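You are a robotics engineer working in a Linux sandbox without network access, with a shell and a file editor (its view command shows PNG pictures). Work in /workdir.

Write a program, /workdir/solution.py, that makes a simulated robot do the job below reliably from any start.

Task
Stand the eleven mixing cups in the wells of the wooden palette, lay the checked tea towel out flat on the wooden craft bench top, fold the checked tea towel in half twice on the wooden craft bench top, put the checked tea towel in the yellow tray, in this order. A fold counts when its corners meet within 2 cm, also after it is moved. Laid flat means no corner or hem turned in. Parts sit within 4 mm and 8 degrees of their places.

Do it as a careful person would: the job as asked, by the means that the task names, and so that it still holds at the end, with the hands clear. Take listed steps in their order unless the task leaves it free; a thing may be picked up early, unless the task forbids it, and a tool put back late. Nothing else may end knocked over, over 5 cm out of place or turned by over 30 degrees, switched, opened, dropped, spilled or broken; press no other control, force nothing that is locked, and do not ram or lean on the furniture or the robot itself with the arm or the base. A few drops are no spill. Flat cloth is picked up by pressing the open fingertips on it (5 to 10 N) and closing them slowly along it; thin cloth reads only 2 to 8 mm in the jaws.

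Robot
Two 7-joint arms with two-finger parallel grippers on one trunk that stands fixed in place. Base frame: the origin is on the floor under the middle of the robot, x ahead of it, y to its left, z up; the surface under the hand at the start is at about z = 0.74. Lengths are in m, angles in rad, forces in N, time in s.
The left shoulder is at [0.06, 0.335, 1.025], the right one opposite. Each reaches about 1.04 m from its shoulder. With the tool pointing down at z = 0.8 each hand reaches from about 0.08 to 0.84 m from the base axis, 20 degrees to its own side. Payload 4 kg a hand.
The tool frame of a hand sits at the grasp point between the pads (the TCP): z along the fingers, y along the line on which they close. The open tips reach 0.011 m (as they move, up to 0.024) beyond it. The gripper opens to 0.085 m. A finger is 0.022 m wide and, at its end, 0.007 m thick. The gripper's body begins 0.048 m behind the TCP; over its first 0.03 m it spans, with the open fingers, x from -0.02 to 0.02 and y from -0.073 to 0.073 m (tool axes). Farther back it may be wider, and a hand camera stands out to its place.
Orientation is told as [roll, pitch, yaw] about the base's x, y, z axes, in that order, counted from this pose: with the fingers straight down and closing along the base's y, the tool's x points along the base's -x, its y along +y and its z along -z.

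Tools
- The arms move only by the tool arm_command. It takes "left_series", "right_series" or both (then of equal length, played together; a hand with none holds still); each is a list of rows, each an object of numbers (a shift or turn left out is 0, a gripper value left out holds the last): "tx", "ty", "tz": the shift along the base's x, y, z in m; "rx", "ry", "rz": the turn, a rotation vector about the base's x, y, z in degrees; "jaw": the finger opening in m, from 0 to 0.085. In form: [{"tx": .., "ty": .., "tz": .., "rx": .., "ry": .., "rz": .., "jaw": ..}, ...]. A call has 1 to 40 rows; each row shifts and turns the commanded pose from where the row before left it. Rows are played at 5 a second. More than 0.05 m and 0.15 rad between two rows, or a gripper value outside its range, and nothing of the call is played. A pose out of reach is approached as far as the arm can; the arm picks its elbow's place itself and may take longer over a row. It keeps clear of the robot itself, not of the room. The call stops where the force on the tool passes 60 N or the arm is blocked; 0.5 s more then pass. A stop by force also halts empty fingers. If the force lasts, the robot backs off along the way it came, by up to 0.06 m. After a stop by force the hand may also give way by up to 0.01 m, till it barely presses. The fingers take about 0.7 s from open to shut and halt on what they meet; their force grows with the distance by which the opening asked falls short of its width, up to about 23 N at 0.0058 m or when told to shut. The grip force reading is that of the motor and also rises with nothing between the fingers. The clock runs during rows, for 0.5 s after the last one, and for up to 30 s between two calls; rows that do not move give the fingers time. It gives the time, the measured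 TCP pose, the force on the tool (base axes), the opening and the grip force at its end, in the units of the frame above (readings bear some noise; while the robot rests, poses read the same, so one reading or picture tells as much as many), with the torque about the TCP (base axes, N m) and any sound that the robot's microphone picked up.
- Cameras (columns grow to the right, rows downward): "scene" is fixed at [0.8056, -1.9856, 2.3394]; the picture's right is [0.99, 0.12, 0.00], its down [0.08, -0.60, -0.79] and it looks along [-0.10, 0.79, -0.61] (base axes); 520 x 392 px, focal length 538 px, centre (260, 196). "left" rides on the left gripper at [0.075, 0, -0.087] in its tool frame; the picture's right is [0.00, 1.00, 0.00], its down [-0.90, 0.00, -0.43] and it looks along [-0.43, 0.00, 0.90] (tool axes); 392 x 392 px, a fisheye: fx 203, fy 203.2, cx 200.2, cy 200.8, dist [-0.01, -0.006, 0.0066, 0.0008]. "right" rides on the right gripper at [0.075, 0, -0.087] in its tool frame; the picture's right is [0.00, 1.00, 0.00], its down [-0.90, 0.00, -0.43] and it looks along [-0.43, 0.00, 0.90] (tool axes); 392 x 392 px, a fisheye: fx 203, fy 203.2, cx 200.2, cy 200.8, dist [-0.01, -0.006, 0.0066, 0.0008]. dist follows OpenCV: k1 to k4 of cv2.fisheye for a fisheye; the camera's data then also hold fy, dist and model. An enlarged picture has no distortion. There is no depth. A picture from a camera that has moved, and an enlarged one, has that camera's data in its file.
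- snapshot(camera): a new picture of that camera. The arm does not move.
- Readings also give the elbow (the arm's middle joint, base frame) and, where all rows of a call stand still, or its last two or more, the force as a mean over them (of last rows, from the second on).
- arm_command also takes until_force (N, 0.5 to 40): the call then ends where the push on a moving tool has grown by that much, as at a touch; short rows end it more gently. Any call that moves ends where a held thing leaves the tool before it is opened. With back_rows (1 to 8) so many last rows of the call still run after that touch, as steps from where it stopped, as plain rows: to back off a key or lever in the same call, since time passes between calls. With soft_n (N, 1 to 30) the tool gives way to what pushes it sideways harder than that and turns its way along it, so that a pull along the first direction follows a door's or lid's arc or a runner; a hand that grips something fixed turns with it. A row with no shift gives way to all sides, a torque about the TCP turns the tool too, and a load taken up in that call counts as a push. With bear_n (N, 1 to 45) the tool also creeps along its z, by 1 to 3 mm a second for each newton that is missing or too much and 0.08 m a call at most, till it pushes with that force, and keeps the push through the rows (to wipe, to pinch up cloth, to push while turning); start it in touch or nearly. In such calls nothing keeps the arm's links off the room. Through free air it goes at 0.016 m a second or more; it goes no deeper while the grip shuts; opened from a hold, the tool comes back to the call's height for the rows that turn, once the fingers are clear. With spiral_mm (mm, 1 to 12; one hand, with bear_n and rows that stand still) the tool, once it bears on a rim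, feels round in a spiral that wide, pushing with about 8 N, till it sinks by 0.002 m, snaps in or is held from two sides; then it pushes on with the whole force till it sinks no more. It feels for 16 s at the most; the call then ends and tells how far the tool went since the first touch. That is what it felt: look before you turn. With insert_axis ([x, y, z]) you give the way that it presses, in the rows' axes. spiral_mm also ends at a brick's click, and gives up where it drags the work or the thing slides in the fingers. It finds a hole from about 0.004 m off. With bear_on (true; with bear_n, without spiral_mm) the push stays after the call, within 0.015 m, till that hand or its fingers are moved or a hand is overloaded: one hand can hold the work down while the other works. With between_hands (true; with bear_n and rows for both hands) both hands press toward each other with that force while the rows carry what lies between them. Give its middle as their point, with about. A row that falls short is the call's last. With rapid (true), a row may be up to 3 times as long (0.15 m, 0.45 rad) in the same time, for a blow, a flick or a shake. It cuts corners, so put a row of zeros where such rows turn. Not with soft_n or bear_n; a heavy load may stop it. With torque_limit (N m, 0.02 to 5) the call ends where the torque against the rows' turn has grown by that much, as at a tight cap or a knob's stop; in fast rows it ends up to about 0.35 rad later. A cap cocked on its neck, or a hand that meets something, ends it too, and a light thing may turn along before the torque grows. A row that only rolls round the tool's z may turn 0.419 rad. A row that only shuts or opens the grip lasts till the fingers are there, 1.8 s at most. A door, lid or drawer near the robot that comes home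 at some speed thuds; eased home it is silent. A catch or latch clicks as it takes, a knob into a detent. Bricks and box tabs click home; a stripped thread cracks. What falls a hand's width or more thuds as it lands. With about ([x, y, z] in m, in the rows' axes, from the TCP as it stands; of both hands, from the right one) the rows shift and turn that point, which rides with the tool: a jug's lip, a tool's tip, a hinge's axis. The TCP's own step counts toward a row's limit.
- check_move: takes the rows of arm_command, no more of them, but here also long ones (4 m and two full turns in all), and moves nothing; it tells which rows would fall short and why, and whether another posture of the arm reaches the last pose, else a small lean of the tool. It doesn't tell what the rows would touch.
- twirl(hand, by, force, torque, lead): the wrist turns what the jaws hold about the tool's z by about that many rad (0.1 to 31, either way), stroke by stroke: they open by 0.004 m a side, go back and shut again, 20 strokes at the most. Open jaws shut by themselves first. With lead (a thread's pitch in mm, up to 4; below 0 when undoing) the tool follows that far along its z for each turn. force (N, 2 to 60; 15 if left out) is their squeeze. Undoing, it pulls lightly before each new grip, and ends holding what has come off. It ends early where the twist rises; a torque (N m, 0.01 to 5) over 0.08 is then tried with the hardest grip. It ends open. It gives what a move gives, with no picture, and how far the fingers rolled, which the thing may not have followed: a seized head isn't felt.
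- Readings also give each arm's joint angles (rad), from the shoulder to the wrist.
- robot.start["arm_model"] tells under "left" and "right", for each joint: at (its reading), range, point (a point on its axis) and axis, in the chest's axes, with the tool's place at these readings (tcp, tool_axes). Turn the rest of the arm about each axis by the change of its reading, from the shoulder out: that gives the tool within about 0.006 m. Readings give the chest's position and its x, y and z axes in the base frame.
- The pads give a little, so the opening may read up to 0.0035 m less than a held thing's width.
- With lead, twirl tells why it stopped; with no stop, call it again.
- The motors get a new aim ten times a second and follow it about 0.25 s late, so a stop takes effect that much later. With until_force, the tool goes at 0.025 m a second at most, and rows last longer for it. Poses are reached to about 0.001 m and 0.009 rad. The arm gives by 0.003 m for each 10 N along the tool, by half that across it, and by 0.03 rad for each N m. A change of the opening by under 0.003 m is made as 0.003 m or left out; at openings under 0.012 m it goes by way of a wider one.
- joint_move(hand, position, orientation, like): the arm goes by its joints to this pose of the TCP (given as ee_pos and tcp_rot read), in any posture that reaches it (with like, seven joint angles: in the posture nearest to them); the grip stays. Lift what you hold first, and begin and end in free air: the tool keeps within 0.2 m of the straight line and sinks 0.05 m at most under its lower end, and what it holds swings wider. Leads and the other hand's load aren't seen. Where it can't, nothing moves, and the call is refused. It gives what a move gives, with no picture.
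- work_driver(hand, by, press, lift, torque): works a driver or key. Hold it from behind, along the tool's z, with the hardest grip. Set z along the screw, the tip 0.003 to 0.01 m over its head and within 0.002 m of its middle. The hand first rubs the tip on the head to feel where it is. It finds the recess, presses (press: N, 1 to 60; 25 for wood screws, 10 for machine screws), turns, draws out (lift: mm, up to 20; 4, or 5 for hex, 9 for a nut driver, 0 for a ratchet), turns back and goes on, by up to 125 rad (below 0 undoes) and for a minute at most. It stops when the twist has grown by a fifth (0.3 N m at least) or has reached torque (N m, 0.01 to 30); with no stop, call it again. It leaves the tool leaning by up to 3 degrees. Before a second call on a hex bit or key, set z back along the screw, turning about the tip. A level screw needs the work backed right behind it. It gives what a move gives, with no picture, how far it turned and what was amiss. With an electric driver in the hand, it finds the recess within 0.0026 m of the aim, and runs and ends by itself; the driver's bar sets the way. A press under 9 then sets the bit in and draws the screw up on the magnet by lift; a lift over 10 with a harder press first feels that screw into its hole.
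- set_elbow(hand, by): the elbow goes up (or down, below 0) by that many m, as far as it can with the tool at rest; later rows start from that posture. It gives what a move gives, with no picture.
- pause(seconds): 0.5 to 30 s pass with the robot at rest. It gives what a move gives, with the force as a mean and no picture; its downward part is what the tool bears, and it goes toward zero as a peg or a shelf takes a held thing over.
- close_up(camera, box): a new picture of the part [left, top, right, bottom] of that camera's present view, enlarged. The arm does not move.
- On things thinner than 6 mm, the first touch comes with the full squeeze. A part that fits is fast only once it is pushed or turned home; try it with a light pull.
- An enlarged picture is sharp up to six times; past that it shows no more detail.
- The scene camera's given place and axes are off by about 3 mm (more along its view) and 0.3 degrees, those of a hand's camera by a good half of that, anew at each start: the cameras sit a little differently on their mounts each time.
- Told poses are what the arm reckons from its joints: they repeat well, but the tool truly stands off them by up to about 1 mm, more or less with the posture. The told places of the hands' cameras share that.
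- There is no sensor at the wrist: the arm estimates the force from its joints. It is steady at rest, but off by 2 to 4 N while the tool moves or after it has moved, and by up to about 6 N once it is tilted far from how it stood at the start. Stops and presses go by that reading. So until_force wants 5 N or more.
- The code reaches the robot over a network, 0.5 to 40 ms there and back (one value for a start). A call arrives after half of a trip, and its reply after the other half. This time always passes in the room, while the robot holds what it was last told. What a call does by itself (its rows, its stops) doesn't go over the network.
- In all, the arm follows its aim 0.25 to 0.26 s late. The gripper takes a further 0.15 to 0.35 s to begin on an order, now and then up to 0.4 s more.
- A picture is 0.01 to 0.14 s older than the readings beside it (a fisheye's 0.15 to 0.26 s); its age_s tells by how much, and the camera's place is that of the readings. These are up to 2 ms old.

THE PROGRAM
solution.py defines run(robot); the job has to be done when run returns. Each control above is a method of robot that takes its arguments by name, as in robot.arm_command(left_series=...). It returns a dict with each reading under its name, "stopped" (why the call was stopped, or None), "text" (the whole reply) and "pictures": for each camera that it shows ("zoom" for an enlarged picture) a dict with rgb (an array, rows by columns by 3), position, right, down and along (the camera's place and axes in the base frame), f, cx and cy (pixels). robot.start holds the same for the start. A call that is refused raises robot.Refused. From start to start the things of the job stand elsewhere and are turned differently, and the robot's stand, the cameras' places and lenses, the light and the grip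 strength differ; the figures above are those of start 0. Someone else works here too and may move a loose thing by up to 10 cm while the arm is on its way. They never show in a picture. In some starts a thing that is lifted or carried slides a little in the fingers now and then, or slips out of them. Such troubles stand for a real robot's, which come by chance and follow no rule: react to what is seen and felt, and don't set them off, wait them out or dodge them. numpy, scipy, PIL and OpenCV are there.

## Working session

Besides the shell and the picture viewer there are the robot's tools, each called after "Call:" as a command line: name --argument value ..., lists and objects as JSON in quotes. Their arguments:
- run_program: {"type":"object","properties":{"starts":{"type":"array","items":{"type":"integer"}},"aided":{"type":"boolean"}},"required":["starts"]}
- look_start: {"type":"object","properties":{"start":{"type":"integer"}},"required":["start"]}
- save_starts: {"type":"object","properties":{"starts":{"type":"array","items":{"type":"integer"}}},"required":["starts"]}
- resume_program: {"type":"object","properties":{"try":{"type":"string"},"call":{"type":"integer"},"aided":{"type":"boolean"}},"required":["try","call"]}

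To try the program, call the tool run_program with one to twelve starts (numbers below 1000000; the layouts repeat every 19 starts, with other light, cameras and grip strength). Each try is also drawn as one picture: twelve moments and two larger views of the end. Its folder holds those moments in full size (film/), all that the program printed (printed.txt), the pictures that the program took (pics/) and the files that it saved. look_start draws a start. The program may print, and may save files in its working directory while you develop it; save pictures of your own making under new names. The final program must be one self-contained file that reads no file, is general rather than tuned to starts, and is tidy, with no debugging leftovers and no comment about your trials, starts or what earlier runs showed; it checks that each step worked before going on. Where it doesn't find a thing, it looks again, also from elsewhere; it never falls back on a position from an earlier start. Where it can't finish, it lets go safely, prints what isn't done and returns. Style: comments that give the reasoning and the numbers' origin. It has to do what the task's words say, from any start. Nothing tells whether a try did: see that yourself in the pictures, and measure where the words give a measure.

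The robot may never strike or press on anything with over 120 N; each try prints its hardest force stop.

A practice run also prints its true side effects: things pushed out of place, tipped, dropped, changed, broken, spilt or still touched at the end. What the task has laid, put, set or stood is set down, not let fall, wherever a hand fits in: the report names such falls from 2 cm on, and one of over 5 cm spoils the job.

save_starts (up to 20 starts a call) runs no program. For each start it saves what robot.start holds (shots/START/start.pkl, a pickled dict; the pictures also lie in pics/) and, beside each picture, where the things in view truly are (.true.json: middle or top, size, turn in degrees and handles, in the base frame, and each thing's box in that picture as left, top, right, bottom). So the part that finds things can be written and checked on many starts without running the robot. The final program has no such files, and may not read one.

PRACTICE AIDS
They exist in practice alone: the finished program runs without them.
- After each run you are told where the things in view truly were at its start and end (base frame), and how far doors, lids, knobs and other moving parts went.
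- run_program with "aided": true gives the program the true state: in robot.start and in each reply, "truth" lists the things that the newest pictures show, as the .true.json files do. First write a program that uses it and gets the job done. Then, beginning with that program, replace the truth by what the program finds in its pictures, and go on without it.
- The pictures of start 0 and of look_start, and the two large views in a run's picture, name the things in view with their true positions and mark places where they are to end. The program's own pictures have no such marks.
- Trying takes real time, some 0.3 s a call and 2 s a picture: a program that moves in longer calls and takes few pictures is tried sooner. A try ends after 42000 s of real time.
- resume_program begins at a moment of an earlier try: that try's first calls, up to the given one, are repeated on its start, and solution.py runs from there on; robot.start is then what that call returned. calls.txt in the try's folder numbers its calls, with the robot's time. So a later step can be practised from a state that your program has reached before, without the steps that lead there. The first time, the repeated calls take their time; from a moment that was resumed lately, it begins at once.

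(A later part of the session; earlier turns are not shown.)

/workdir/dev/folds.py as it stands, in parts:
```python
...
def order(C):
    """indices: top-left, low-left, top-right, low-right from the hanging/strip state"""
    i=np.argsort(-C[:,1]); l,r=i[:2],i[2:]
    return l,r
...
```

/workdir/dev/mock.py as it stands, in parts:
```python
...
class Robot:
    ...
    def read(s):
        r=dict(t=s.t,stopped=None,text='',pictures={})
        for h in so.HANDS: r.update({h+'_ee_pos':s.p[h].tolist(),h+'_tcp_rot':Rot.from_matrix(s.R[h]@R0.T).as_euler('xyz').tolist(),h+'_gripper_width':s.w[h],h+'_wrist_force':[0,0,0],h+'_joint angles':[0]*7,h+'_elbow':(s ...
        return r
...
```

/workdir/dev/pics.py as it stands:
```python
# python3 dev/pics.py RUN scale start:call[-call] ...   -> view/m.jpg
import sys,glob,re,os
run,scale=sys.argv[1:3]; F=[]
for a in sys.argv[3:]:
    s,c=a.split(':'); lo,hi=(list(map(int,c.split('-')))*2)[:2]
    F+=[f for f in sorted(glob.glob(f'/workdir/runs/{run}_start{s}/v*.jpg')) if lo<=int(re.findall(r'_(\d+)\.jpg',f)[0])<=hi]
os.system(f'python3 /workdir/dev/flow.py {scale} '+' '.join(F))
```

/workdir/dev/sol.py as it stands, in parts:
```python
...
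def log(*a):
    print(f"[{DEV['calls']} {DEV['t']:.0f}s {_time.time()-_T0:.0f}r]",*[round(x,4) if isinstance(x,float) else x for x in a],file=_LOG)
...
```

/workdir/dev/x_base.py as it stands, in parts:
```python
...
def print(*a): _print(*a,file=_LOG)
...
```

```bash
cd /workdir; cat > dev/t_shear.py <<'E'
import sys; sys.argv=['x','074']; sys.path.insert(0,'/workdir/dev')
from folds import *
for a in A:
    if not a['res']: continue
    C=a['res'][0][1]; H=a['Tcarried'][0]; F=a['flat']; l,r=order(C)
    # pairs along short hems
    sides=[np.linalg.norm(F[(i+1)%4]-F[i]) for i in range(4)]
    k=int(np.argmin([sides[0]+sides[2],sides[1]+sides[3]]))
    h1,h2=[k,k+1],[k+2,(k+3)%4]
    top,low=(h1,h2) if H[h1,0].mean()>H[h2,0].mean() else (h2,h1)
    tl,tr=sorted(top,key=lambda i:-C[i,1]); bl,br=sorted(low,key=lambda i:-C[i,1])
    across=(F[tl]-F[tr]+F[bl]-F[br])[:2]; across/=np.linalg.norm(across)
    sh=((F[bl]+F[br]-F[tl]-F[tr])[:2]/2)@across
    f=lambda v:'(%3d %3d %3d)'%tuple(v)
    print(a['start'],'%4d'%a['call'],a['f1'][10:14],tl,tr,bl,br,'flat shear %5.1f'%sh,'z',(F[[tl,tr,bl,br],2]-741).round().astype(int),'hang',f(H[bl]-H[tl]),f(H[br]-H[tr]),'laid',f(C[bl]-C[tl]),f(C[br]-C[tr]),'w %.0f %.0f'%(np.linalg.norm(C[tl]-C[tr]),np.linalg.norm(C[bl]-C[br])),'y top %.0f low %.0f'%((H[tl,1]+H[tr,1])/2-(C[tl,1]+C[tr,1])/2,(H[bl,1]+H[br,1])/2-(C[bl,1]+C[br,1])/2))
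E
python3 dev/t_shear.py
```

```text
703  348 -90  3 0 2 1 flat shear  -2.2 z [0 1 0 0] hang ( -2   5  -2) (-16  -8   0) laid ( -2   1  -1) ( -8  -8  -2) w 288 297 y top 4 low 6
703  801 1 [- 0 3 1 2 flat shear -20.3 z [2 7 0 1] hang ( -2 -20   1) (-21 -20 -10) laid ( -4 -15  -2) ( -5 -23  -7) w 287 295 y top 7 low 6
703  857 1 [  0 3 1 2 flat shear -13.7 z [ 6 11  0  0] hang (-11  -7   2) (-10 -13  -8) laid ( -5  -4  -4) (  0 -15 -12) w 282 293 y top -0 low -1
704  516 90 [ 0 3 1 2 flat shear  -8.6 z [8 1 9 0] hang (-30  -5  -2) (-47   3  -6) laid (-10  -1 -11) ( -8  -2  -2) w 292 293 y top 2 low 2
704  694 -90  1 2 0 3 flat shear  -2.5 z [0 0 0 4] hang ( -5  12  -2) (-15   0  -1) laid ( -6  10   3) ( -6  -2  -1) w 284 296 y top -2 low 0
704 1087 90 [ 2 1 3 0 flat shear -10.1 z [ 2  3 10  7] hang (-24 -31 -13) (-49 -29  17) laid (  6 -24  -5) (-27 -27  -7) w 285 287 y top 6 low 2
704 1222 -89  0 3 1 2 flat shear -12.7 z [ 6 11 12  0] hang (-29 -25 -12) ( -7 -13   0) laid (-10 -32  -7) (-12 -18  -7) w 288 274 y top 6 low 12
705  455 0 [- 3 0 2 1 flat shear   3.5 z [0 1 0 0] hang ( -1   7  -4) ( -5   9   1) laid ( -5   9   0) ( -2   4  -2) w 291 296 y top 1 low 2
706  644 -90  3 0 2 1 flat shear  14.2 z [ 0  0  1 14] hang (-22  12  -5) (-51  22  -3) laid ( -7  16   1) (-34  42   0) w 289 264 y top 1 low -11
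706 1015 -90  3 0 2 1 flat shear  14.7 z [ 1  2  0 13] hang (-11  10  -5) (-50  28   5) laid ( -4  12  -1) (-20  19  -8) w 285 278 y top -2 low 2
707  425 3 [1 3 0 2 1 flat shear  -4.2 z [11  1  0  8] hang (-24   0  -7) (-34  10  -6) laid ( -6   2 -11) ( -5   3  -3) w 293 292 y top 2 low 4
708  363 89 [ 2 1 3 0 flat shear  -2.1 z [3 5 0 5] hang (-21  -4   1) (-33  -8   1) laid (-10   2  -4) (-16  -5 -13) w 286 293 y top 4 low -0
708  548 -90  1 2 0 3 flat shear  20.1 z [ 0  0  0 12] hang (-14  14  -6) (-17  28   4) laid ( -8  17   5) (-18  30   0) w 293 280 y top -4 low -6
708  747 -89  1 2 0 3 flat shear   9.3 z [ 0  0  0 16] hang ( 11  10  -5) (-25   6   4) laid ( -1  16   5) (-24  19   0) w 279 276 y top 2 low -8
709  403 -3 [ 1 2 0 3 flat shear  10.8 z [0 0 0 0] hang ( -8   7  -2) ( -9   9   0) laid ( -9   8   1) ( -7   6  -2) w 293 295 y top -2 low -1
710  491 -89  1 2 0 3 flat shear   1.2 z [0 0 4 0] hang ( -7  -1  -2) ( -6   1   1) laid (-11   3  -1) (-12   2  -1) w 292 293 y top 2 low -1
710  623 90 [ 2 1 3 0 flat shear  -0.7 z [10  0  0  0] hang (-20  -4  -5) (-27 -13  11) laid ( -2  -2  -9) (-20  -9   2) w 288 295 y top 5 low 2
710  810 -89  1 2 0 3 flat shear  20.9 z [3 0 0 2] hang (-11  23  -4) (  6  14  -6) laid (-17  28  -4) ( -3  19   0) w 287 296 y top 6 low 0
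710  869 -3 [ 1 2 0 3 flat shear  13.4 z [5 0 0 3] hang ( -8  14  -3) (-24  14  -3) laid ( -6  15  -3) ( -4  11  -1) w 289 293 y top 1 low 2
711  369 90 [ 2 1 3 0 flat shear  -1.9 z [0 0 1 0] hang (-10  -3   1) (-25  11  -4) laid (-10   2  -2) ( -7   5  -2) w 295 292 y top -1 low -0
711  854 2 [- 2 1 3 0 flat shear  -3.2 z [2 9 0 7] hang (-17  -7  -1) (-20  -8  -2) laid ( -6  -3  -1) ( -9 -11 -12) w 287 295 y top 0 low -0
712  419 -90  3 0 2 1 flat shear   3.5 z [8 0 7 0] hang (-35   9   0) (-15   6  -5) laid (-14  13 -13) ( -5  10  -1) w 291 294 y top -0 low -4
712  627 -90  3 0 2 1 flat shear  -4.5 z [9 0 7 1] hang (-22   2  -6) ( -5  -7  -3) laid ( -9   8 -15) ( -7  -2   0) w 285 294 y top 2 low -4
712 1031 -90  0 3 1 2 flat shear -13.0 z [ 9  0 12  5] hang (-40 -11  -1) (-25   3  -5) laid (-15 -16 -14) ( -2  -3   0) w 288 275 y top 3 low 8
713  395 -90  0 3 1 2 flat shear  -6.9 z [0 0 0 0] hang ( -6 -12   1) (  6  -9   1) laid ( 12 -13  -5) (  6 -11   0) w 293 291 y top -6 low -4
713  676 1 [- 1 2 0 3 flat shear   5.7 z [1 0 0 1] hang ( -7  11   0) ( -2  12  -3) laid (-10  11  -2) ( -6   9  -1) w 293 295 y top -0 low 1
713 1099 -89  1 2 0 3 flat shear  -1.1 z [4 0 0 0] hang (-13   2  -1) (  1   8   0) laid (-10   3  -3) ( -6   5   0) w 293 291 y top 0 low 1
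714  411 1 [- 1 2 0 3 flat shear  -2.4 z [0 8 0 1] hang ( -4   1  -4) (-19   2  -9) laid ( -4   2  -1) ( -1   0 -13) w 291 293 y top 0 low 0
```

```bash
cd /workdir; cat > dev/t_shear2.py <<'E'
import sys,glob,re,ast,numpy as np
for d in sorted(glob.glob(f'/workdir/runs/{sys.argv[1]}_start*')):
    out=[]; last=None
    for l in open(d+'/log.txt').read().replace('array','').splitlines():
        m=re.match(r'\[(\d+) (\d+)s (\d+)r\] (.*)',l)
        if not m: continue
        n,s=int(m[1]),m[4]
        q=re.search(r'TRUE (\w*) (\[\[.*\]\])',s)
        if q:
            C=np.array(ast.literal_eval(q[2]))*1000
            sides=np.sort([np.linalg.norm(C[(i+1)%4]-C[i]) for i in range(4)])
            if sides[0]>275 and sides[2]>372 and not q[1]:
                d1,d2=np.linalg.norm(C[0]-C[2]),np.linalg.norm(C[1]-C[3])
                out.append('<%.0f>'%((d1**2-d2**2)/4/293))
        elif s.startswith('=='):
            w=s.split()[1:3]; out.append({'by':'hem','unravel':'UNR','smooth':'sm','fold':'F'+w[-1],'press':'pr'}.get(w[0],w[0]))
        elif 'stretched' in s: out.append('str')
    print(d[-3:],' '.join(out))
E
python3 dev/t_shear2.py 074
```

```text
703 UNR UNR str hem sm <-2> F1 F2 carry UNR UNR str hem hem hem hem str UNR str UNR str hem UNR UNR str hem sm <31> pr pr <20> F1 hem sm <13> F1 F2 UNR short UNR str UNR str UNR str UNR str
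704 UNR UNR UNR str hem str sm hem sm sm hem edge sm hem sm <11> pr <6> sm <5> sm <8> F1 F2 UNR str UNR str hem str sm <-5> sm <-1> sm <-3> F1 F2 carry UNR UNR UNR short UNR str UNR str sm hem sm <14> sm <14> hem edge sm hem sm <10> F1 hem UNR str hem str sm hem sm <12> F1
705 UNR str hem str sm hem sm sm hem sm sm hem edge sm <4> F1 F2 carry UNR UNR UNR str UNR str hem str hem UNR str UNR str UNR str hem str UNR str hem str UNR str UNR UNR str UNR str UNR str
706 UNR short UNR str UNR str UNR short UNR str hem hem str UNR str hem str sm hem sm hem edge sm <12> sm <16> hem edge sm hem sm <14> F1 F2 UNR short UNR str hem str sm hem str sm hem sm <25> pr <21> sm <22> hem edge sm hem sm <-2> sm <-3> hem edge sm hem sm <14> F1 F2 carry
707 UNR UNR UNR str UNR str hem str sm <-4> F1 F2 carry UNR short UNR str UNR UNR UNR str hem str hem UNR str UNR str UNR str hem sm hem edge sm sm pr hem edge sm pr sm F1 pr <7> F1 <7> F1 <7> F1 <7> F1 <7> F1 <7> F1 <7> F1 <7> F1
708 UNR str UNR hem str sm hem sm <2> F1 F2 UNR short UNR str hem str sm <17> sm <12> pr <15> sm <20> F1 hem hem str UNR str hem str hem str sm sm pr hem edge sm <9> F1 F2 UNR short UNR short UNR short UNR short UNR short UNR str UNR str UNR str
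709 UNR str hem hem hem str hem sm <11> F1 F2 UNR short UNR str UNR str hem str UNR UNR str hem str hem str UNR str UNR str UNR str UNR str UNR str UNR str UNR str UNR str UNR str
710 UNR short UNR str UNR str hem sm sm hem edge sm <1> F1 F2 UNR str sm hem sm <1> F1 F2 UNR UNR short UNR str hem str sm <15> sm <14> sm <20> F1 hem sm <13> F1 F2 carry
711 UNR str hem str UNR UNR str hem sm <2> F1 F2 UNR short UNR str UNR str UNR str UNR str UNR str UNR str hem str sm pr <4> sm <5> hem edge sm <2> pr <1> sm <5> hem edge sm hem sm <11> pr <3> F1 F2 carry
712 UNR str UNR str <236> hem hem str sm <15> hem sm <10> pr <3> F1 F2 UNR UNR short UNR str hem UNR str hem sm <-4> F1 F2 UNR str UNR str hem str hem str hem str UNR UNR str hem sm <10> sm <10> hem edge sm sm pr hem edge sm hem sm <12> F1 F2
713 UNR UNR str hem UNR str sm <23> hem sm <7> F1 F2 carry UNR short UNR str UNR str <232> <197> hem sm <6> F1 F2 carry UNR short UNR str UNR str UNR str UNR UNR str hem str sm <-5> pr <-6> sm <-4> hem edge sm <-1> sm <-3> sm <-1> F1 F2 carry
714 UNR str hem str sm hem str sm hem sm hem sm <-2> F1 F2 carry UNR UNR UNR UNR short UNR str hem str hem UNR UNR str UNR UNR str UNR str UNR str UNR str UNR UNR str UNR str UNR str UNR str
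```

```bash
cd /workdir; python3 dev/pics.py 074 1.0 710:795-810 709:395-403 703:794-801 708:540-548 706:637-644 713:388-395; cat dev/flow.py
```

```text
(807, 1634, 3)
# flow montage: python3 dev/flow.py scale files... (keeps metric scale; a '/' argument starts a new row)
import sys,cv2,numpy as np,os
def flow(items,out='/workdir/view/m.jpg',W=1900):
    rows=[[]]
    for it in items:
        if it is None: rows.append([]); continue
        if sum(i.shape[1]+2 for i in rows[-1])+it.shape[1]>W: rows.append([])
        rows[-1].append(it)
    rows=[r for r in rows if r]; M=np.zeros((sum(max(i.shape[0] for i in r)+2 for r in rows),max(sum(i.shape[1]+2 for i in r) for r in rows),3),np.uint8); y=0
    for r in rows:
        x=0
        for i in r: M[y:y+i.shape[0],x:x+i.shape[1]]=i; x+=i.shape[1]+2
        y+=max(i.shape[0] for i in r)+2
    cv2.imwrite(out,M,[cv2.IMWRITE_JPEG_QUALITY,90]); print(M.shape)
if __name__=='__main__':
    k=float(sys.argv[1]); items=[]
    for f in sys.argv[2:]:
        if f=='/': items.append(None); continue
        i=cv2.imread(f)
        if i is None: continue
        i=cv2.resize(i,None,fx=k,fy=k,interpolation=cv2.INTER_AREA); s=f.split('start')[-1].split('/')[0]+':'+os.path.basename(f)[:-4].split('_')[-1]
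        for c,t in(((0,0,0),3),((0,255,0),1)): cv2.putText(i,s,(2,12),0,0.45,c,t)
        items.append(i)
    flow(items)
```

View /workdir/view/m.jpg

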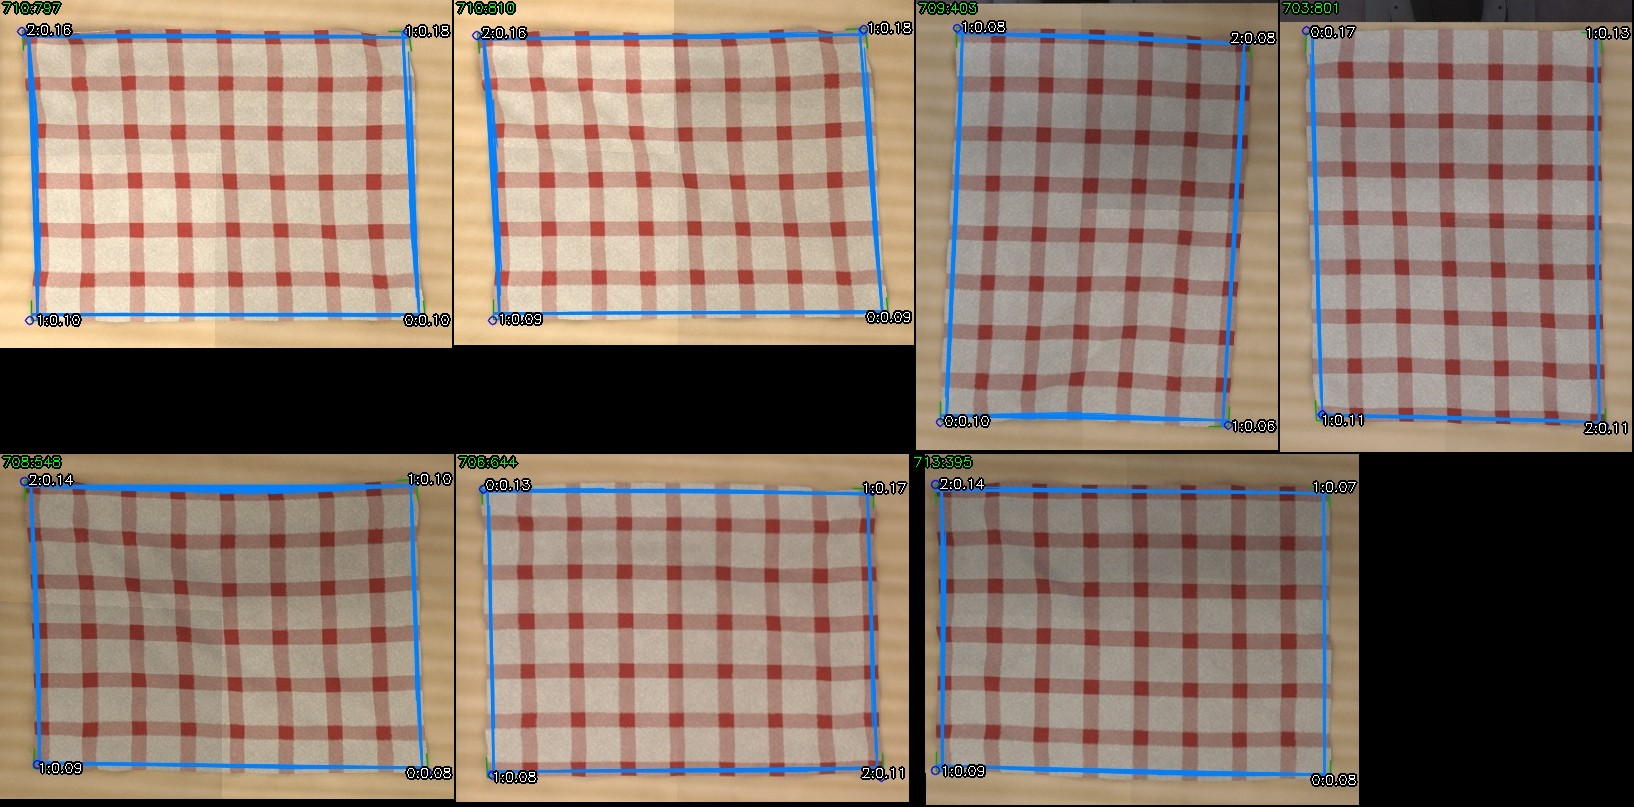

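```bash
cd /workdir; cat > dev/t_press.py <<'E'
import sys,glob,re,ast,numpy as np
for d in sorted(glob.glob('/workdir/runs/0*_start*')):
    try: L=open(d+'/log.txt').read().replace('array','').splitlines()
    except: continue
    C=None; pend=[]
    for l in L:
        q=re.search(r'TRUE (\w*) (\[\[.*\]\])',l)
        if q:
            N=np.array(ast.literal_eval(q[2]))*1000
            for p,f in pend:
                i=np.argmin(np.linalg.norm(C[:,:2]-p,axis=1)); inw=(C.mean(0)-C[i])[:2]; inw/=np.linalg.norm(inw)
                print(d[-12:],l[:6],i,'z %.0f -> %.0f'%(C[i,2]-741,N[i,2]-741),'moved out %.0f'%(-(N[i]-C[i])[:2]@inw),'others',np.delete(np.linalg.norm(N-C,axis=1),i).round(),f)
            pend=[]; C=N
        if '== press' in l and C is not None: pend.append([np.array(re.findall(r'-?\d\.\d+',l.split('press')[1]),float)*1000,''])
        if 'pressed' in l and pend: pend[-1][1]=l.split('pressed')[1]
E
python3 dev/t_press.py; cat dev/y7.py; cat dev/creases.py | head -30; git log --oneline 2>/dev/null | head -3
```

```text
036_start653 [630 9 1 z 2 -> 0 moved out 3 others [0. 0. 0.]  [ 1.2 -0.6  3.3] [0.3908 0.1332 0.7421]
036_start663 [427 5 3 z 0 -> 0 moved out 4 others [0. 0. 0.]  [-0.9 -0.1  4.5] [0.6706 0.1854 0.7418]
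061_start614 [341 4 3 z 13 -> 10 moved out 6 others [0. 0. 0.]  [ 0.  -0.2  6.4] [0.6876 0.2274 0.7416]
061_start667 [288 4 1 z 14 -> 12 moved out 8 others [0. 0. 0.]  [-1.6  1.6  7.8] [0.3908 0.0904 0.7417]
061_start671 [126 1 0 z 3 -> 0 moved out 0 others [10.  0.  0.]  [-1.9 -0.1  4.9] [0.6866 0.2411 0.7415]
061_start671 [126 1 1 z 10 -> 9 moved out 10 others [4. 0. 0.]  [-0.7 -2.   6. ] [ 0.6824 -0.1351  0.7418]
074_start703 [801 1 1 z 0 -> 0 moved out 18 others [10. 14.  8.]  [-1.8 -1.7  6.6] [0.3764 0.17   0.7418]
074_start703 [801 1 3 z 11 -> 7 moved out -5 others [10. 19. 14.]  [-1.8  1.   6.9] [ 0.7533 -0.0926  0.7415]
074_start704 [490 6 1 z 12 -> 9 moved out 7 others [0. 0. 0.]  [0.2 1.2 5.8] [ 0.4097 -0.2471  0.7421]
074_start706 [863 1 3 z 1 -> 3 moved out 5 others [0. 0. 0.]  [-0.4  2.3  7.3] [0.4078 0.1391 0.7419]
074_start707 [892 1 2 z 0 -> 0 moved out 3 others [0. 0. 0.]  [-3.3  1.8  6.8] [0.7272 0.1861 0.7418]
074_start707 [940 1 1 z 13 -> 14 moved out 27 others [23. 27. 24.]  [-0.2  0.9  3.9] [0.3887 0.2358 0.7417]
074_start707 [978 1 1 z 14 -> 14 moved out 5 others [0. 0. 0.]  [-2.6  1.7  7.4] [0.4135 0.1948 0.7416]
074_start708 [535 7 0 z 0 -> 0 moved out 3 others [0. 0. 0.]  [-0.3 -0.8  7.5] [ 0.4546 -0.2564  0.7414]
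074_start708 [715 1 3 z 12 -> 10 moved out 10 others [0. 0. 0.]  [-3.4  1.4  5.8] [ 0.7292 -0.2424  0.7416]
074_start711 [695 1 0 z 0 -> 0 moved out 2 others [0. 0. 0.]  [-0.9  1.4  5.5] [0.6817 0.0868 0.7417]
074_start711 [763 1 1 z 0 -> 0 moved out 2 others [0. 0. 0.]  [-2.2 -2.1  6.8] [ 0.6808 -0.3044  0.7414]
074_start711 [854 1 1 z 13 -> 9 moved out 9 others [0. 0. 0.]  [-1.3 -0.5  4.3] [ 0.7568 -0.2524  0.7415]
074_start712 [419 5 3 z 10 -> 8 moved out 8 others [0. 0. 0.]  [-0.7  0.3  6.9] [0.3917 0.1278 0.7417]
074_start712 [970 1 2 z 0 -> 0 moved out 1 others [0. 0. 0.]  [ 3.  -0.9  8. ] [ 0.3282 -0.2484  0.7418]
074_start713 [1027  3 z 0 -> 0 moved out 1 others [0. 0. 0.]  [ 0.5 -1.2  6.8] [ 0.6871 -0.3005  0.7414]

# towel only on the layouts with no cup in the lane (starts >= 600), else the whole job
_run=run
def run(robot):
    import traceback
    DEV['budget']=BUDGET
    try:
        if START>=600 and START%19 in (1,2,4,5,6,8,9,11,16,18):
            eyes=Eyes(Arms(robot))
            for h in HANDS[::-1]: eyes.arms.go_home(h); eyes.balance(h)
            eyes.arms.move({"left": resting_pose("left")}, rapid=True)
            board,view=find_board(eyes)
            DEV['towel']=TowelJob(eyes,board,near_edge(view),set()); DEV['towel'].do()
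        else: _run(robot)
        log('DONE')
    except OutOfTime: log('END budget')
    except Exception: log('CRASH',traceback.format_exc()); raise
BUDGET=3200
# which true corners were pinched how near, and the best misfit they showed late in the spreading
import re,sys,glob,numpy as np
from numpy import array
for d in sorted(sum((glob.glob(f'/workdir/runs/{r}_start*') for r in sys.argv[1:]),[])):
    C=None; P=[[] for _ in range(4)]; M=[[] for _ in range(4)]; mode=''; look=None
    for l in open(d+'/log.txt'):
        b=l.split('] ',1)[-1].strip()
        if b.startswith('FLAT') or b.startswith('== fold'): break
        if b.startswith('== '): mode=b
        if b.startswith('look '): look=eval(b[5:b.index(' hems')])
        if b.startswith('TRUE'):
            C=array(eval(b[b.index('[['):b.index(']]')+2])); sh=float(b.split(']]')[1].split()[0])
            if look is not None and sh>0.95:
                for k in range(4):
                    m=min([x[2] for x in look if np.linalg.norm(C[k,:2]-x[0])<0.03],default=0.5); M[k].append((m,C[k,2]))
            look=None
        if b.startswith('pinched') and C is not None:
            for i,g in enumerate(eval(b[8:])):
                D=np.linalg.norm(C[:,:2]-g[1],axis=1)+(C[:,2]>0.79)
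                kind='u' if 'unravel' in mode else ('h' if '[' in mode and eval(mode[mode.index('['):])[i][1] else 't')
                for k in np.flatnonzero(D<0.075): P[k].append(f'{kind}{D[k]*1000:.0f}')
    print(d.split('/')[-1][:3],d.split('start')[-1].ljust(4),' | '.join((('%.2f z%2d '%(M[k][-1][0],round((M[k][-1][1]-0.741)*1000)) if M[k] else '  -      ')+' '.join(P[k][:5])).ljust(28) for k in range(4)))
```

```bash
cd /workdir; awk '{split($1,a,"["); n=a[2]+0; if(n>=380&&n<=410) print}' runs/074_start708/log.txt | cut -c1-330; echo; awk '{split($1,a,"["); n=a[2]+0; if(n>=488&&n<=512) print}' runs/074_start707/log.txt | cut -c1-300; echo;  awk '{split($1,a,"["); n=a[2]+0; if(n>=940&&n<=990) print}' runs/074_start707/log.txt | cut -c1-250; grep -h "left the tool" runs/074*/log.txt | grep '!!' | cut -c1-100
```

```text
[380 510s 1623r]   elbow left [ 0.0035 -0.0587 -0.0062]
[386 519s 1653r]   loop 0.0023
[390 522s 1672r]   in [ 0.6  4.7 -1.6] [ 0.1 -2.9 -0.9]
[396 529s 1713r]   corners [0.0023, 0.0023]
[396 529s 1713r]   TRUE  [[0.557, -0.187, 0.741], [0.574, -0.181, 0.753], [0.576, 0.096, 0.773], [0.572, 0.092, 0.769]] 0.48 0.78
[398 536s 1788r]   over [0.0029, 0.0023] [array([-10.3,  -0.7,   1.4]), array([ 9.5,  4.1, -0.2])]
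[398 536s 1788r]   TRUE  [[0.556, -0.187, 0.741], [0.573, -0.177, 0.753], [0.561, -0.159, 0.789], [0.557, -0.157, 0.786]] 0.23 0.789
[409 552s 1842r] look [([0.362, -0.077], 1, 0.43)] hems []
[409 552s 1842r]   TRUE  [[0.554, -0.192, 0.741], [0.569, -0.182, 0.753], [0.528, -0.115, 0.766], [0.552, -0.124, 0.762]] 0.23 0.78
[409 552s 1842r]   layers [[2.0, 2.0], [-12.0, 16.0], [-3.0, 30.0]]
[409 552s 1842r] RESULT est 28.7
[409 552s 1842r] RESULT [22. 61. 85.] share 0.227 body [-16.   3.] box [-13.   9.]
[409 552s 1842r] TROUBLE the corners of the folded towel do not meet

[494 660s 1807r] look [([0.381, -0.191], 1, 0.1), ([0.569, -0.193], 0, 0.25), ([0.383, -0.047], 2, 0.25), ([0.576, -0.053], 1, 0.26)] hems [4.0, 3.0]
[494 660s 1807r]   TRUE  [[0.573, -0.197, 0.742], [0.568, -0.196, 0.741], [0.565, -0.192, 0.749], [0.568, -0.197, 0.744]] 0.25 0.759
[494 660s 1807r]   layers [[2.0, 2.0], [-4.0, -3.0], [-1.0, 2.0]]
[494 660s 1807r] RESULT est 7.5
[494 660s 1807r] RESULT [ 3.  5. 12.] share 0.253 body [-1.  3.] box [2. 6.]
[494 660s 1807r]   layers [[2.0, 2.0], [-4.0, -3.0], [-1.0, 2.0]]
[494 660s 1807r] == carry
[494 660s 1807r]   VARIANT depth3 0.04
[495 660s 1808r]   ridge [('left', array([ 0.545 , -0.0465]), -2, 0), ('right', array([ 0.4159, -0.0427]), 178, -10)]
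[498 668s 1822r]   TRUE in [[0.574, -0.204, 0.742], [0.569, -0.202, 0.741], [0.566, -0.199, 0.749], [0.569, -0.203, 0.744]] 0.25 0.761
[500 671s 1848r]   !! arm_command stopped in row 1 (left hand): the held thing left the tool; the commanded pose is now the measured one
[500 671s 1848r] TROUBLE stopped in row 1 (left hand): the held thing left the tool; the commanded pose is now the measured one
[507 676s 1864r] look [([0.572, -0.061], 0, 0.15), ([0.376, -0.072], 1, 0.17), ([0.382, -0.217], 2, 0.36), ([0.573, -0.214], 1, 0.4)] hems [4.0, 4.0, 2.5, 2.5]
[507 676s 1864r]   TRUE  [[0.575, -0.219, 0.742], [0.57, -0.218, 0.741], [0.575, -0.191, 0.747], [0.577, -0.196, 0.743]] 0.26 0.76
[507 676s 1864r]   layers [[2.0, 2.0], [-1.0, -22.0], [0.0, -18.0]]
[507 676s 1864r] RESULT est 23.5
[507 676s 1864r] RESULT [ 5. 23. 28.] share 0.257 body [3. 1.] box [8. 4.]
[507 676s 1865r]   layers [[2.0, 2.0], [-1.0, -22.0], [0.0, -18.0]]
[507 676s 1865r] TROUBLE the corners of the folded towel do not meet
[511 682s 1871r] yellow tray Rectangle(centre=array([0.4756, 0.157 ]), angle=0.0, size=(0.2715, 0.216))

[940 1393s 4974r] look [([0.647, -0.137], 1, 0.08), ([0.654, 0.258], 0, 0.11), ([0.359, -0.134], 2, 0.14), ([0.364, 0.259], 1, 0.2)] hems [4.0, 6.0, 6.0, 8.0, 5.5, 6.0, 8.0, 8.0]
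[940 1393s 4974r]   TRUE  [[0.358, -0.135, 0.746], [0.379, 0.254, 0.755], [0.652, 0.254, 0.741], [0.643, -0.136, 0.75]] 0.99 0.755
[940 1393s 4974r] sides 1.0083 [0.2876 0.2892 0.3935 0.3951] [0.14, 0.08, 0.11, 0.2]
[941 1393s 4974r] == smooth 8.0 [ 0.038  -0.0689]
[945 1400s 4990r] slid [array([-0.4,  3.8,  7.1]), array([-1.6,  2.1,  5.9])]
[953 1406s 5000r] look [([0.688, -0.204], 1, 0.08), ([0.395, -0.195], 2, 0.1), ([0.695, 0.192], 0, 0.14), ([0.41, 0.2], 1, 0.19)] hems [8.0, 6.0, 8.0, 6.0, 8.0, 6.0, 8.0, 6.0]
[953 1406s 5000r]   TRUE  [[0.395, -0.195, 0.746], [0.424, 0.194, 0.755], [0.693, 0.189, 0.741], [0.683, -0.202, 0.752]] 0.97 0.755
[953 1406s 5000r] sides 1.0091 [0.2856 0.2929 0.3954 0.3962] [0.1, 0.08, 0.14, 0.19]
[953 1406s 5000r] FLAT
[953 1406s 5000r] sides 1.0091 [0.2856 0.2929 0.3954 0.3962] [0.1, 0.08, 0.14, 0.19]
[953 1406s 5000r] == fold 1 88 [ 0. -3.]
[953 1406s 5000r] TROUBLE the two hands find no room on the towel
[957 1413s 5007r] yellow tray Rectangle(centre=array([0.5688, 0.3781]), angle=0.0, size=(0.26549993896484375, 0.21749996948242187))
[964 1418s 5015r] look [([0.688, -0.204], 1, 0.07), ([0.395, -0.195], 2, 0.11), ([0.695, 0.192], 0, 0.14), ([0.41, 0.2], 1, 0.2)] hems [8.0, 6.0, 8.0, 6.0, 8.0, 6.0, 8.0, 6.0]
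[964 1418s 5015r]   TRUE  [[0.395, -0.195, 0.746], [0.424, 0.194, 0.755], [0.693, 0.189, 0.741], [0.683, -0.202, 0.752]] 0.97 0.755
[964 1418s 5015r] == press [0.4101 0.2003]
[970 1428s 5030r] pressed [-2.6  1.7  7.4] [0.4135 0.1948 0.7416]
[978 1434s 5042r] look [([0.688, -0.205], 1, 0.07), ([0.395, -0.195], 2, 0.1), ([0.409, 0.201], 1, 0.14), ([0.695, 0.192], 0, 0.14)] hems [8.0, 6.0, 8.0, 6.0, 8.0, 6.0, 8.0, 6.0]
[978 1434s 5042r]   TRUE  [[0.395, -0.195, 0.746], [0.418, 0.196, 0.755], [0.693, 0.189, 0.741], [0.683, -0.202, 0.752]] 0.98 0.755
[978 1434s 5042r] sides 1.0114 [0.2867 0.2932 0.3962 0.3965] [0.1, 0.07, 0.14, 0.14]
[978 1434s 5042r] FLAT
[978 1434s 5042r] sides 1.0114 [0.2867 0.2932 0.3962 0.3965] [0.1, 0.07, 0.14, 0.14]
[978 1434s 5042r] == fold 1 88 [-0. -2.]
[978 1434s 5042r] TROUBLE the two hands find no room on the towel
[982 1442s 5050r] yellow tray Rectangle(centre=array([0.5681, 0.3781]), angle=0.0, size=(0.2655, 0.216))
[989 1447s 5058r] look [([0.689, -0.205], 1, 0.08), ([0.396, -0.195], 2, 0.1), ([0.409, 0.201], 1, 0.14), ([0.696, 0.192], 0, 0.14)] hems [8.0, 6.0, 8.0, 6.0, 8.0, 6.0, 8.0, 6.0]
[989 1447s 5058r]   TRUE  [[0.395, -0.195, 0.746], [0.418, 0.196, 0.755], [0.693, 0.189, 0.741], [0.683, -0.202, 0.752]] 0.98 0.755
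[989 1447s 5058r] sides 1.0114 [0.2865 0.2932 0.3961 0.3967] [0.1, 0.08, 0.14, 0.14]
[989 1447s 5058r] FLAT
[989 1447s 5058r] sides 1.0114 [0.2865 0.2932 0.3961 0.3967] [0.1, 0.08, 0.14, 0.14]
[989 1447s 5058r] == fold 1 88 [ 0. -2.]
[989 1447s 5058r] TROUBLE the two hands find no room on the towel
[691 986s 3466r]   !! arm_command stopped in row 11 (left hand): the held thing left the tool; the c
[952 1390s 5084r]   !! arm_command stopped in row 10 (left hand): the held thing left the tool; the 
[306 365s 437r]   !! arm_command stopped in row 12 (right hand): the held thing left the tool; the c
[500 671s 1848r]   !! arm_command stopped in row 1 (left hand): the held thing left the tool; the co
[608 848s 2836r]   !! arm_command stopped in row 10 (right hand): the held thing left the tool; the 
[291 374s 919r]   !! arm_command stopped in row 20 (left hand): the held thing left the tool; the co
[574 844s 2962r]   !! arm_command stopped in row 2 (left hand): the held thing left the tool; the co
[483 674s 1972r]   !! arm_command stopped in row 2 (right hand): the held thing left the tool; the c
[824 1266s 5045r]   !! arm_command stopped in row 12 (left hand): the held thing left the tool; the 
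[262 332s 394r]   !! arm_command stopped in row 8 (right hand): the held thing left the tool; the co
[1065 1602s 6131r]   !! arm_command stopped in row 2 (right hand): the held thing left the tool; the
[699 961s 2994r]   !! arm_command stopped in row 2 (left hand): the held thing left the tool; the co
[715 982s 3030r]   !! arm_command stopped in row 13 (left hand): the held thing left the tool; the c
[933 1382s 4927r]   !! arm_command stopped in row 13 (right hand): the held thing left the tool; the
```

```bash
cd /workdir; python3 dev/pics.py 074 0.9 708:385-409 707:490-510
```

```text
(710, 1775, 3)
```

View /workdir/view/m.jpg

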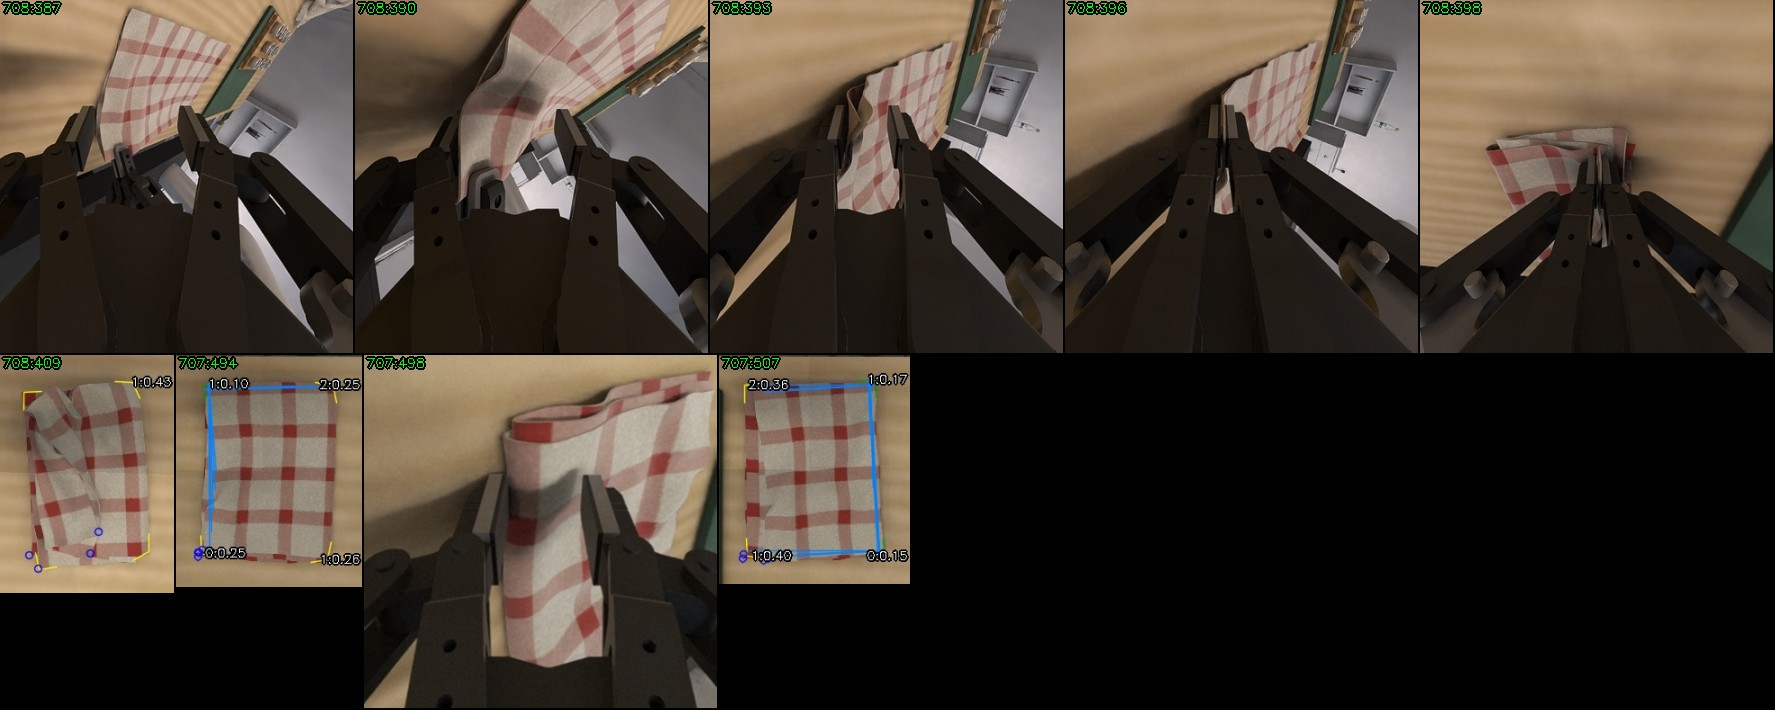

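```bash
cd /workdir; cat > dev/t_over.py <<'E'
import sys; sys.argv=['x',sys.argv[1]]; sys.path.insert(0,'/workdir/dev')
from folds import *
for a in A:
    if 'ov' not in a: continue
    L=open(a['dir']+'/log.txt').read().splitlines()
    l=next(l for l in L if '== fold 2' in l and int(l[1:].split()[0])>a['call'])
    v=np.array(re.findall(r'-?\d\.\d*',l.split('fold 2')[1]),float).reshape(4,2)*1000
    F=np.array(re.findall(r'-?\d+\.\d*',a['ov'].split('] [')[1]),float)
    print(a['start'],a['call'],'Lx %.0f Rx %.0f  dx near %.0f far %.0f'%(v[1,0]-v[0,0],v[3,0]-v[2,0],v[2,0]-v[0,0],v[3,0]-v[1,0]),'w near %.0f far %.0f'%(v[0,1]-v[2,1],v[1,1]-v[3,1]),'F',F[[0,3]],F[[1,4]],F[[2,5]])
E
python3 dev/t_over.py 074; for f in runs/074*/log.txt; do grep -B3 "!! arm_command.*left the tool" $f | grep -v TRUE | cut -c1-110; echo; done | grep -v '^$' | head -70
```

```text
703 348 Lx 199 Rx 199  dx near -5 far -5 w near 296 far 297 F [0.9 1.1] [-0.5  1.5] [ 0.4 -1. ]
703 857 Lx 196 Rx 193  dx near 0 far -3 w near 296 far 302 F [-1.7  2.9] [-1.   1.1] [-1.8  0.7]
704 516 Lx 197 Rx 197  dx near 6 far 6 w near 293 far 292 F [0.2 1.8] [-1.2  0.5] [1.3 1.6]
704 694 Lx 200 Rx 200  dx near -1 far -1 w near 296 far 292 F [-0.8 -0.7] [-0.2  1.7] [2.4 0.3]
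705 455 Lx 198 Rx 196  dx near -1 far -3 w near 296 far 302 F [-0.9 -0.6] [ 1.9 -0.2] [4.3 3.4]
706 644 Lx 195 Rx 197  dx near 0 far 2 w near 297 far 299 F [-1.   1.3] [ 2.6 -1.3] [1.4 1. ]
706 1015 Lx 198 Rx 195  dx near 3 far 0 w near 296 far 295 F [-3.  -0.7] [ 2.7 -1.5] [ 2.7 -0.1]
707 425 Lx 200 Rx 196  dx near -1 far -5 w near 290 far 291 F [-1.7  1. ] [ 2.  -0.5] [ 0.9 -0.4]
708 363 Lx 198 Rx 200  dx near -5 far -3 w near 294 far 290 F [-10.3   9.5] [-0.7  4.1] [ 1.4 -0.2]
708 747 Lx 200 Rx 200  dx near 0 far -0 w near 293 far 293 F [0.4 1.2] [ 1.2 -0.3] [ 0.7 -1.2]
709 403 Lx 199 Rx 199  dx near -1 far -1 w near 298 far 299 F [-0.4  0.4] [0.2 0.8] [1.4 0.4]
710 491 Lx 199 Rx 200  dx near 3 far 4 w near 299 far 294 F [-2.7  2.6] [0.6 0.6] [ 3.4 -0.3]
710 623 Lx 194 Rx 202  dx near 0 far 8 w near 296 far 294 F [-7.4  6.9] [0.2 1.2] [1.9 2.4]
710 869 Lx 195 Rx 194  dx near 0 far 0 w near 298 far 304 F [ 1.1 -1.6] [0.5 0. ] [2.9 1.6]
711 369 Lx 200 Rx 197  dx near 0 far -3 w near 295 far 294 F [ 0.9 -1.1] [ 0.5 -0.7] [0.2 0.4]
711 854 Lx 200 Rx 200  dx near 2 far 2 w near 295 far 301 F [-0.7 -0.1] [-0.9  1.1] [0.3 1. ]
712 419 Lx 200 Rx 198  dx near 2 far 0 w near 297 far 300 F [0.4 0.8] [0.8 0.5] [ 3.3 -0.8]
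712 627 Lx 199 Rx 200  dx near 1 far 2 w near 295 far 293 F [-0.8  1.6] [-0.1  0. ] [ 0.8 -0.3]
712 1031 Lx 197 Rx 200  dx near -5 far -2 w near 299 far 296 F [0.1 1. ] [0.6 0.2] [ 2.3 -1.1]
713 395 Lx 197 Rx 200  dx near 2 far 5 w near 298 far 302 F [-2.5  1.2] [0.3 0.8] [2.8 1.3]
713 676 Lx 199 Rx 199  dx near 0 far 0 w near 298 far 301 F [ 0.2 -0.5] [1.8 0.3] [ 6.8 -1.9]
713 1099 Lx 199 Rx 201  dx near 1 far 3 w near 298 far 295 F [-0.3  0.9] [-0.1  0.4] [3.8 0.7]
714 411 Lx 196 Rx 199  dx near 1 far 4 w near 295 far 294 F [0.2 0.2] [-1.7  0. ] [-0.2  0.3]
[685 968s 3386r] == by hem 0.273 -1 [(0.04, 0.052), (0.055, 0.0)]
[688 978s 3417r] pinched [('left', array([0.5072, 0.1065]), 0.0032, array([-2.8, -4.2,  9.5]), 0.7656), ('righ
[689 980s 3424r]   lifted [0.0032, 0.0036]
[691 986s 3466r]   !! arm_command stopped in row 11 (left hand): the held thing left the tool; the commanded p
[948 1381s 5035r] look [([0.527, -0.116], 1, 0.44)] hems []
[952 1390s 5084r]   !! arm_command stopped in row 10 (left hand): the held thing left the tool; the commanded 
[301 357s 412r] look [([0.664, -0.246], 1, 0.29)] hems []
[301 357s 412r] == unravel 0
[306 365s 437r]   !! arm_command stopped in row 12 (right hand): the held thing left the tool; the commanded p
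--
[494 660s 1807r]   VARIANT depth3 0.04
[495 660s 1808r]   ridge [('left', array([ 0.545 , -0.0465]), -2, 0), ('right', array([ 0.4159, -0.0427]), 178
[500 671s 1848r]   !! arm_command stopped in row 1 (left hand): the held thing left the tool; the commanded po
--
[604 841s 2793r] look [([0.539, 0.188], 1, 0.2), ([0.481, 0.015], 1, 0.38)] hems [3.5]
[608 848s 2836r]   !! arm_command stopped in row 10 (right hand): the held thing left the tool; the commanded 
[288 364s 833r] pinched [('left', array([ 0.4721, -0.0618]), 0.0032, array([0.9, 0.1, 9.9]), 0.7662)]
[289 365s 844r]   lifted [0.0029]
[291 374s 919r]   !! arm_command stopped in row 20 (left hand): the held thing left the tool; the commanded po
[568 825s 2894r] == unravel 0
[568 825s 2894r]   VARIANT tipw 0.055
[573 843s 2958r] pinched [('left', array([0.4414, 0.1129]), 0.0081, array([-0.3,  2.7, 10. ]), 0.7681)]
[574 844s 2962r]   !! arm_command stopped in row 2 (left hand): the held thing left the tool; the commanded po
[477 658s 1878r] == unravel 0
[477 658s 1878r]   VARIANT tipw 0.04
[482 673s 1967r] pinched [('right', array([ 0.4176, -0.1643]), 0.0057, array([ 2.1, -1.8,  9.2]), 0.7682)]
[483 674s 1972r]   !! arm_command stopped in row 2 (right hand): the held thing left the tool; the commanded p
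--
[821 1258s 4995r] pinched [('left', array([ 0.4999, -0.0579]), 0.0072, array([ 0. , -0.8,  8.9]), 0.7696)]
[822 1259s 5002r]   lifted [0.0057]
[824 1266s 5045r]   !! arm_command stopped in row 12 (left hand): the held thing left the tool; the commanded 
[256 313s 332r]   elbow right [ 0.0421 -0.0699 -0.0185]
[260 329s 382r] pinched [('right', array([ 0.7162, -0.2093]), 0.0024, array([-2.5, -2.4,  9.2]), 0.7657)]
[261 330s 386r]   lifted [0.0016]
[262 332s 394r]   !! arm_command stopped in row 8 (right hand): the held thing left the tool; the commanded po
--
[1060 1592s 6108r] == smooth 8.0 [-0.0809 -0.0028]
[1064 1601s 6129r] slid [array([4.5, 1.6, 7.5]), array([-0.5, -0.1,  4.9])]
[1065 1602s 6131r]   !! arm_command stopped in row 2 (right hand): the held thing left the tool; the commanded
[695 950s 2968r] == by hem 0.21 -1 [(0.04, 0.052), (0.04, 0.052)]
[698 960s 2988r] pinched [('left', array([ 0.3584, -0.2559]), 0.0065, array([-0.1, -3. ,  8. ]), 0.7668), ('ri
[699 961s 2994r]   !! arm_command stopped in row 2 (left hand): the held thing left the tool; the commanded po
--
[710 972s 3017r] look [] hems []
[710 972s 3017r] == unravel 1
[715 982s 3030r]   !! arm_command stopped in row 13 (left hand): the held thing left the tool; the commanded p
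--
[930 1374s 4872r] pinched [('right', array([ 0.5829, -0.0587]), 0.0068, array([-1.4,  0.2,  9. ]), 0.7657)]
[931 1375s 4877r]   lifted [0.0061]
[933 1382s 4927r]   !! arm_command stopped in row 13 (right hand): the held thing left the tool; the commanded
```

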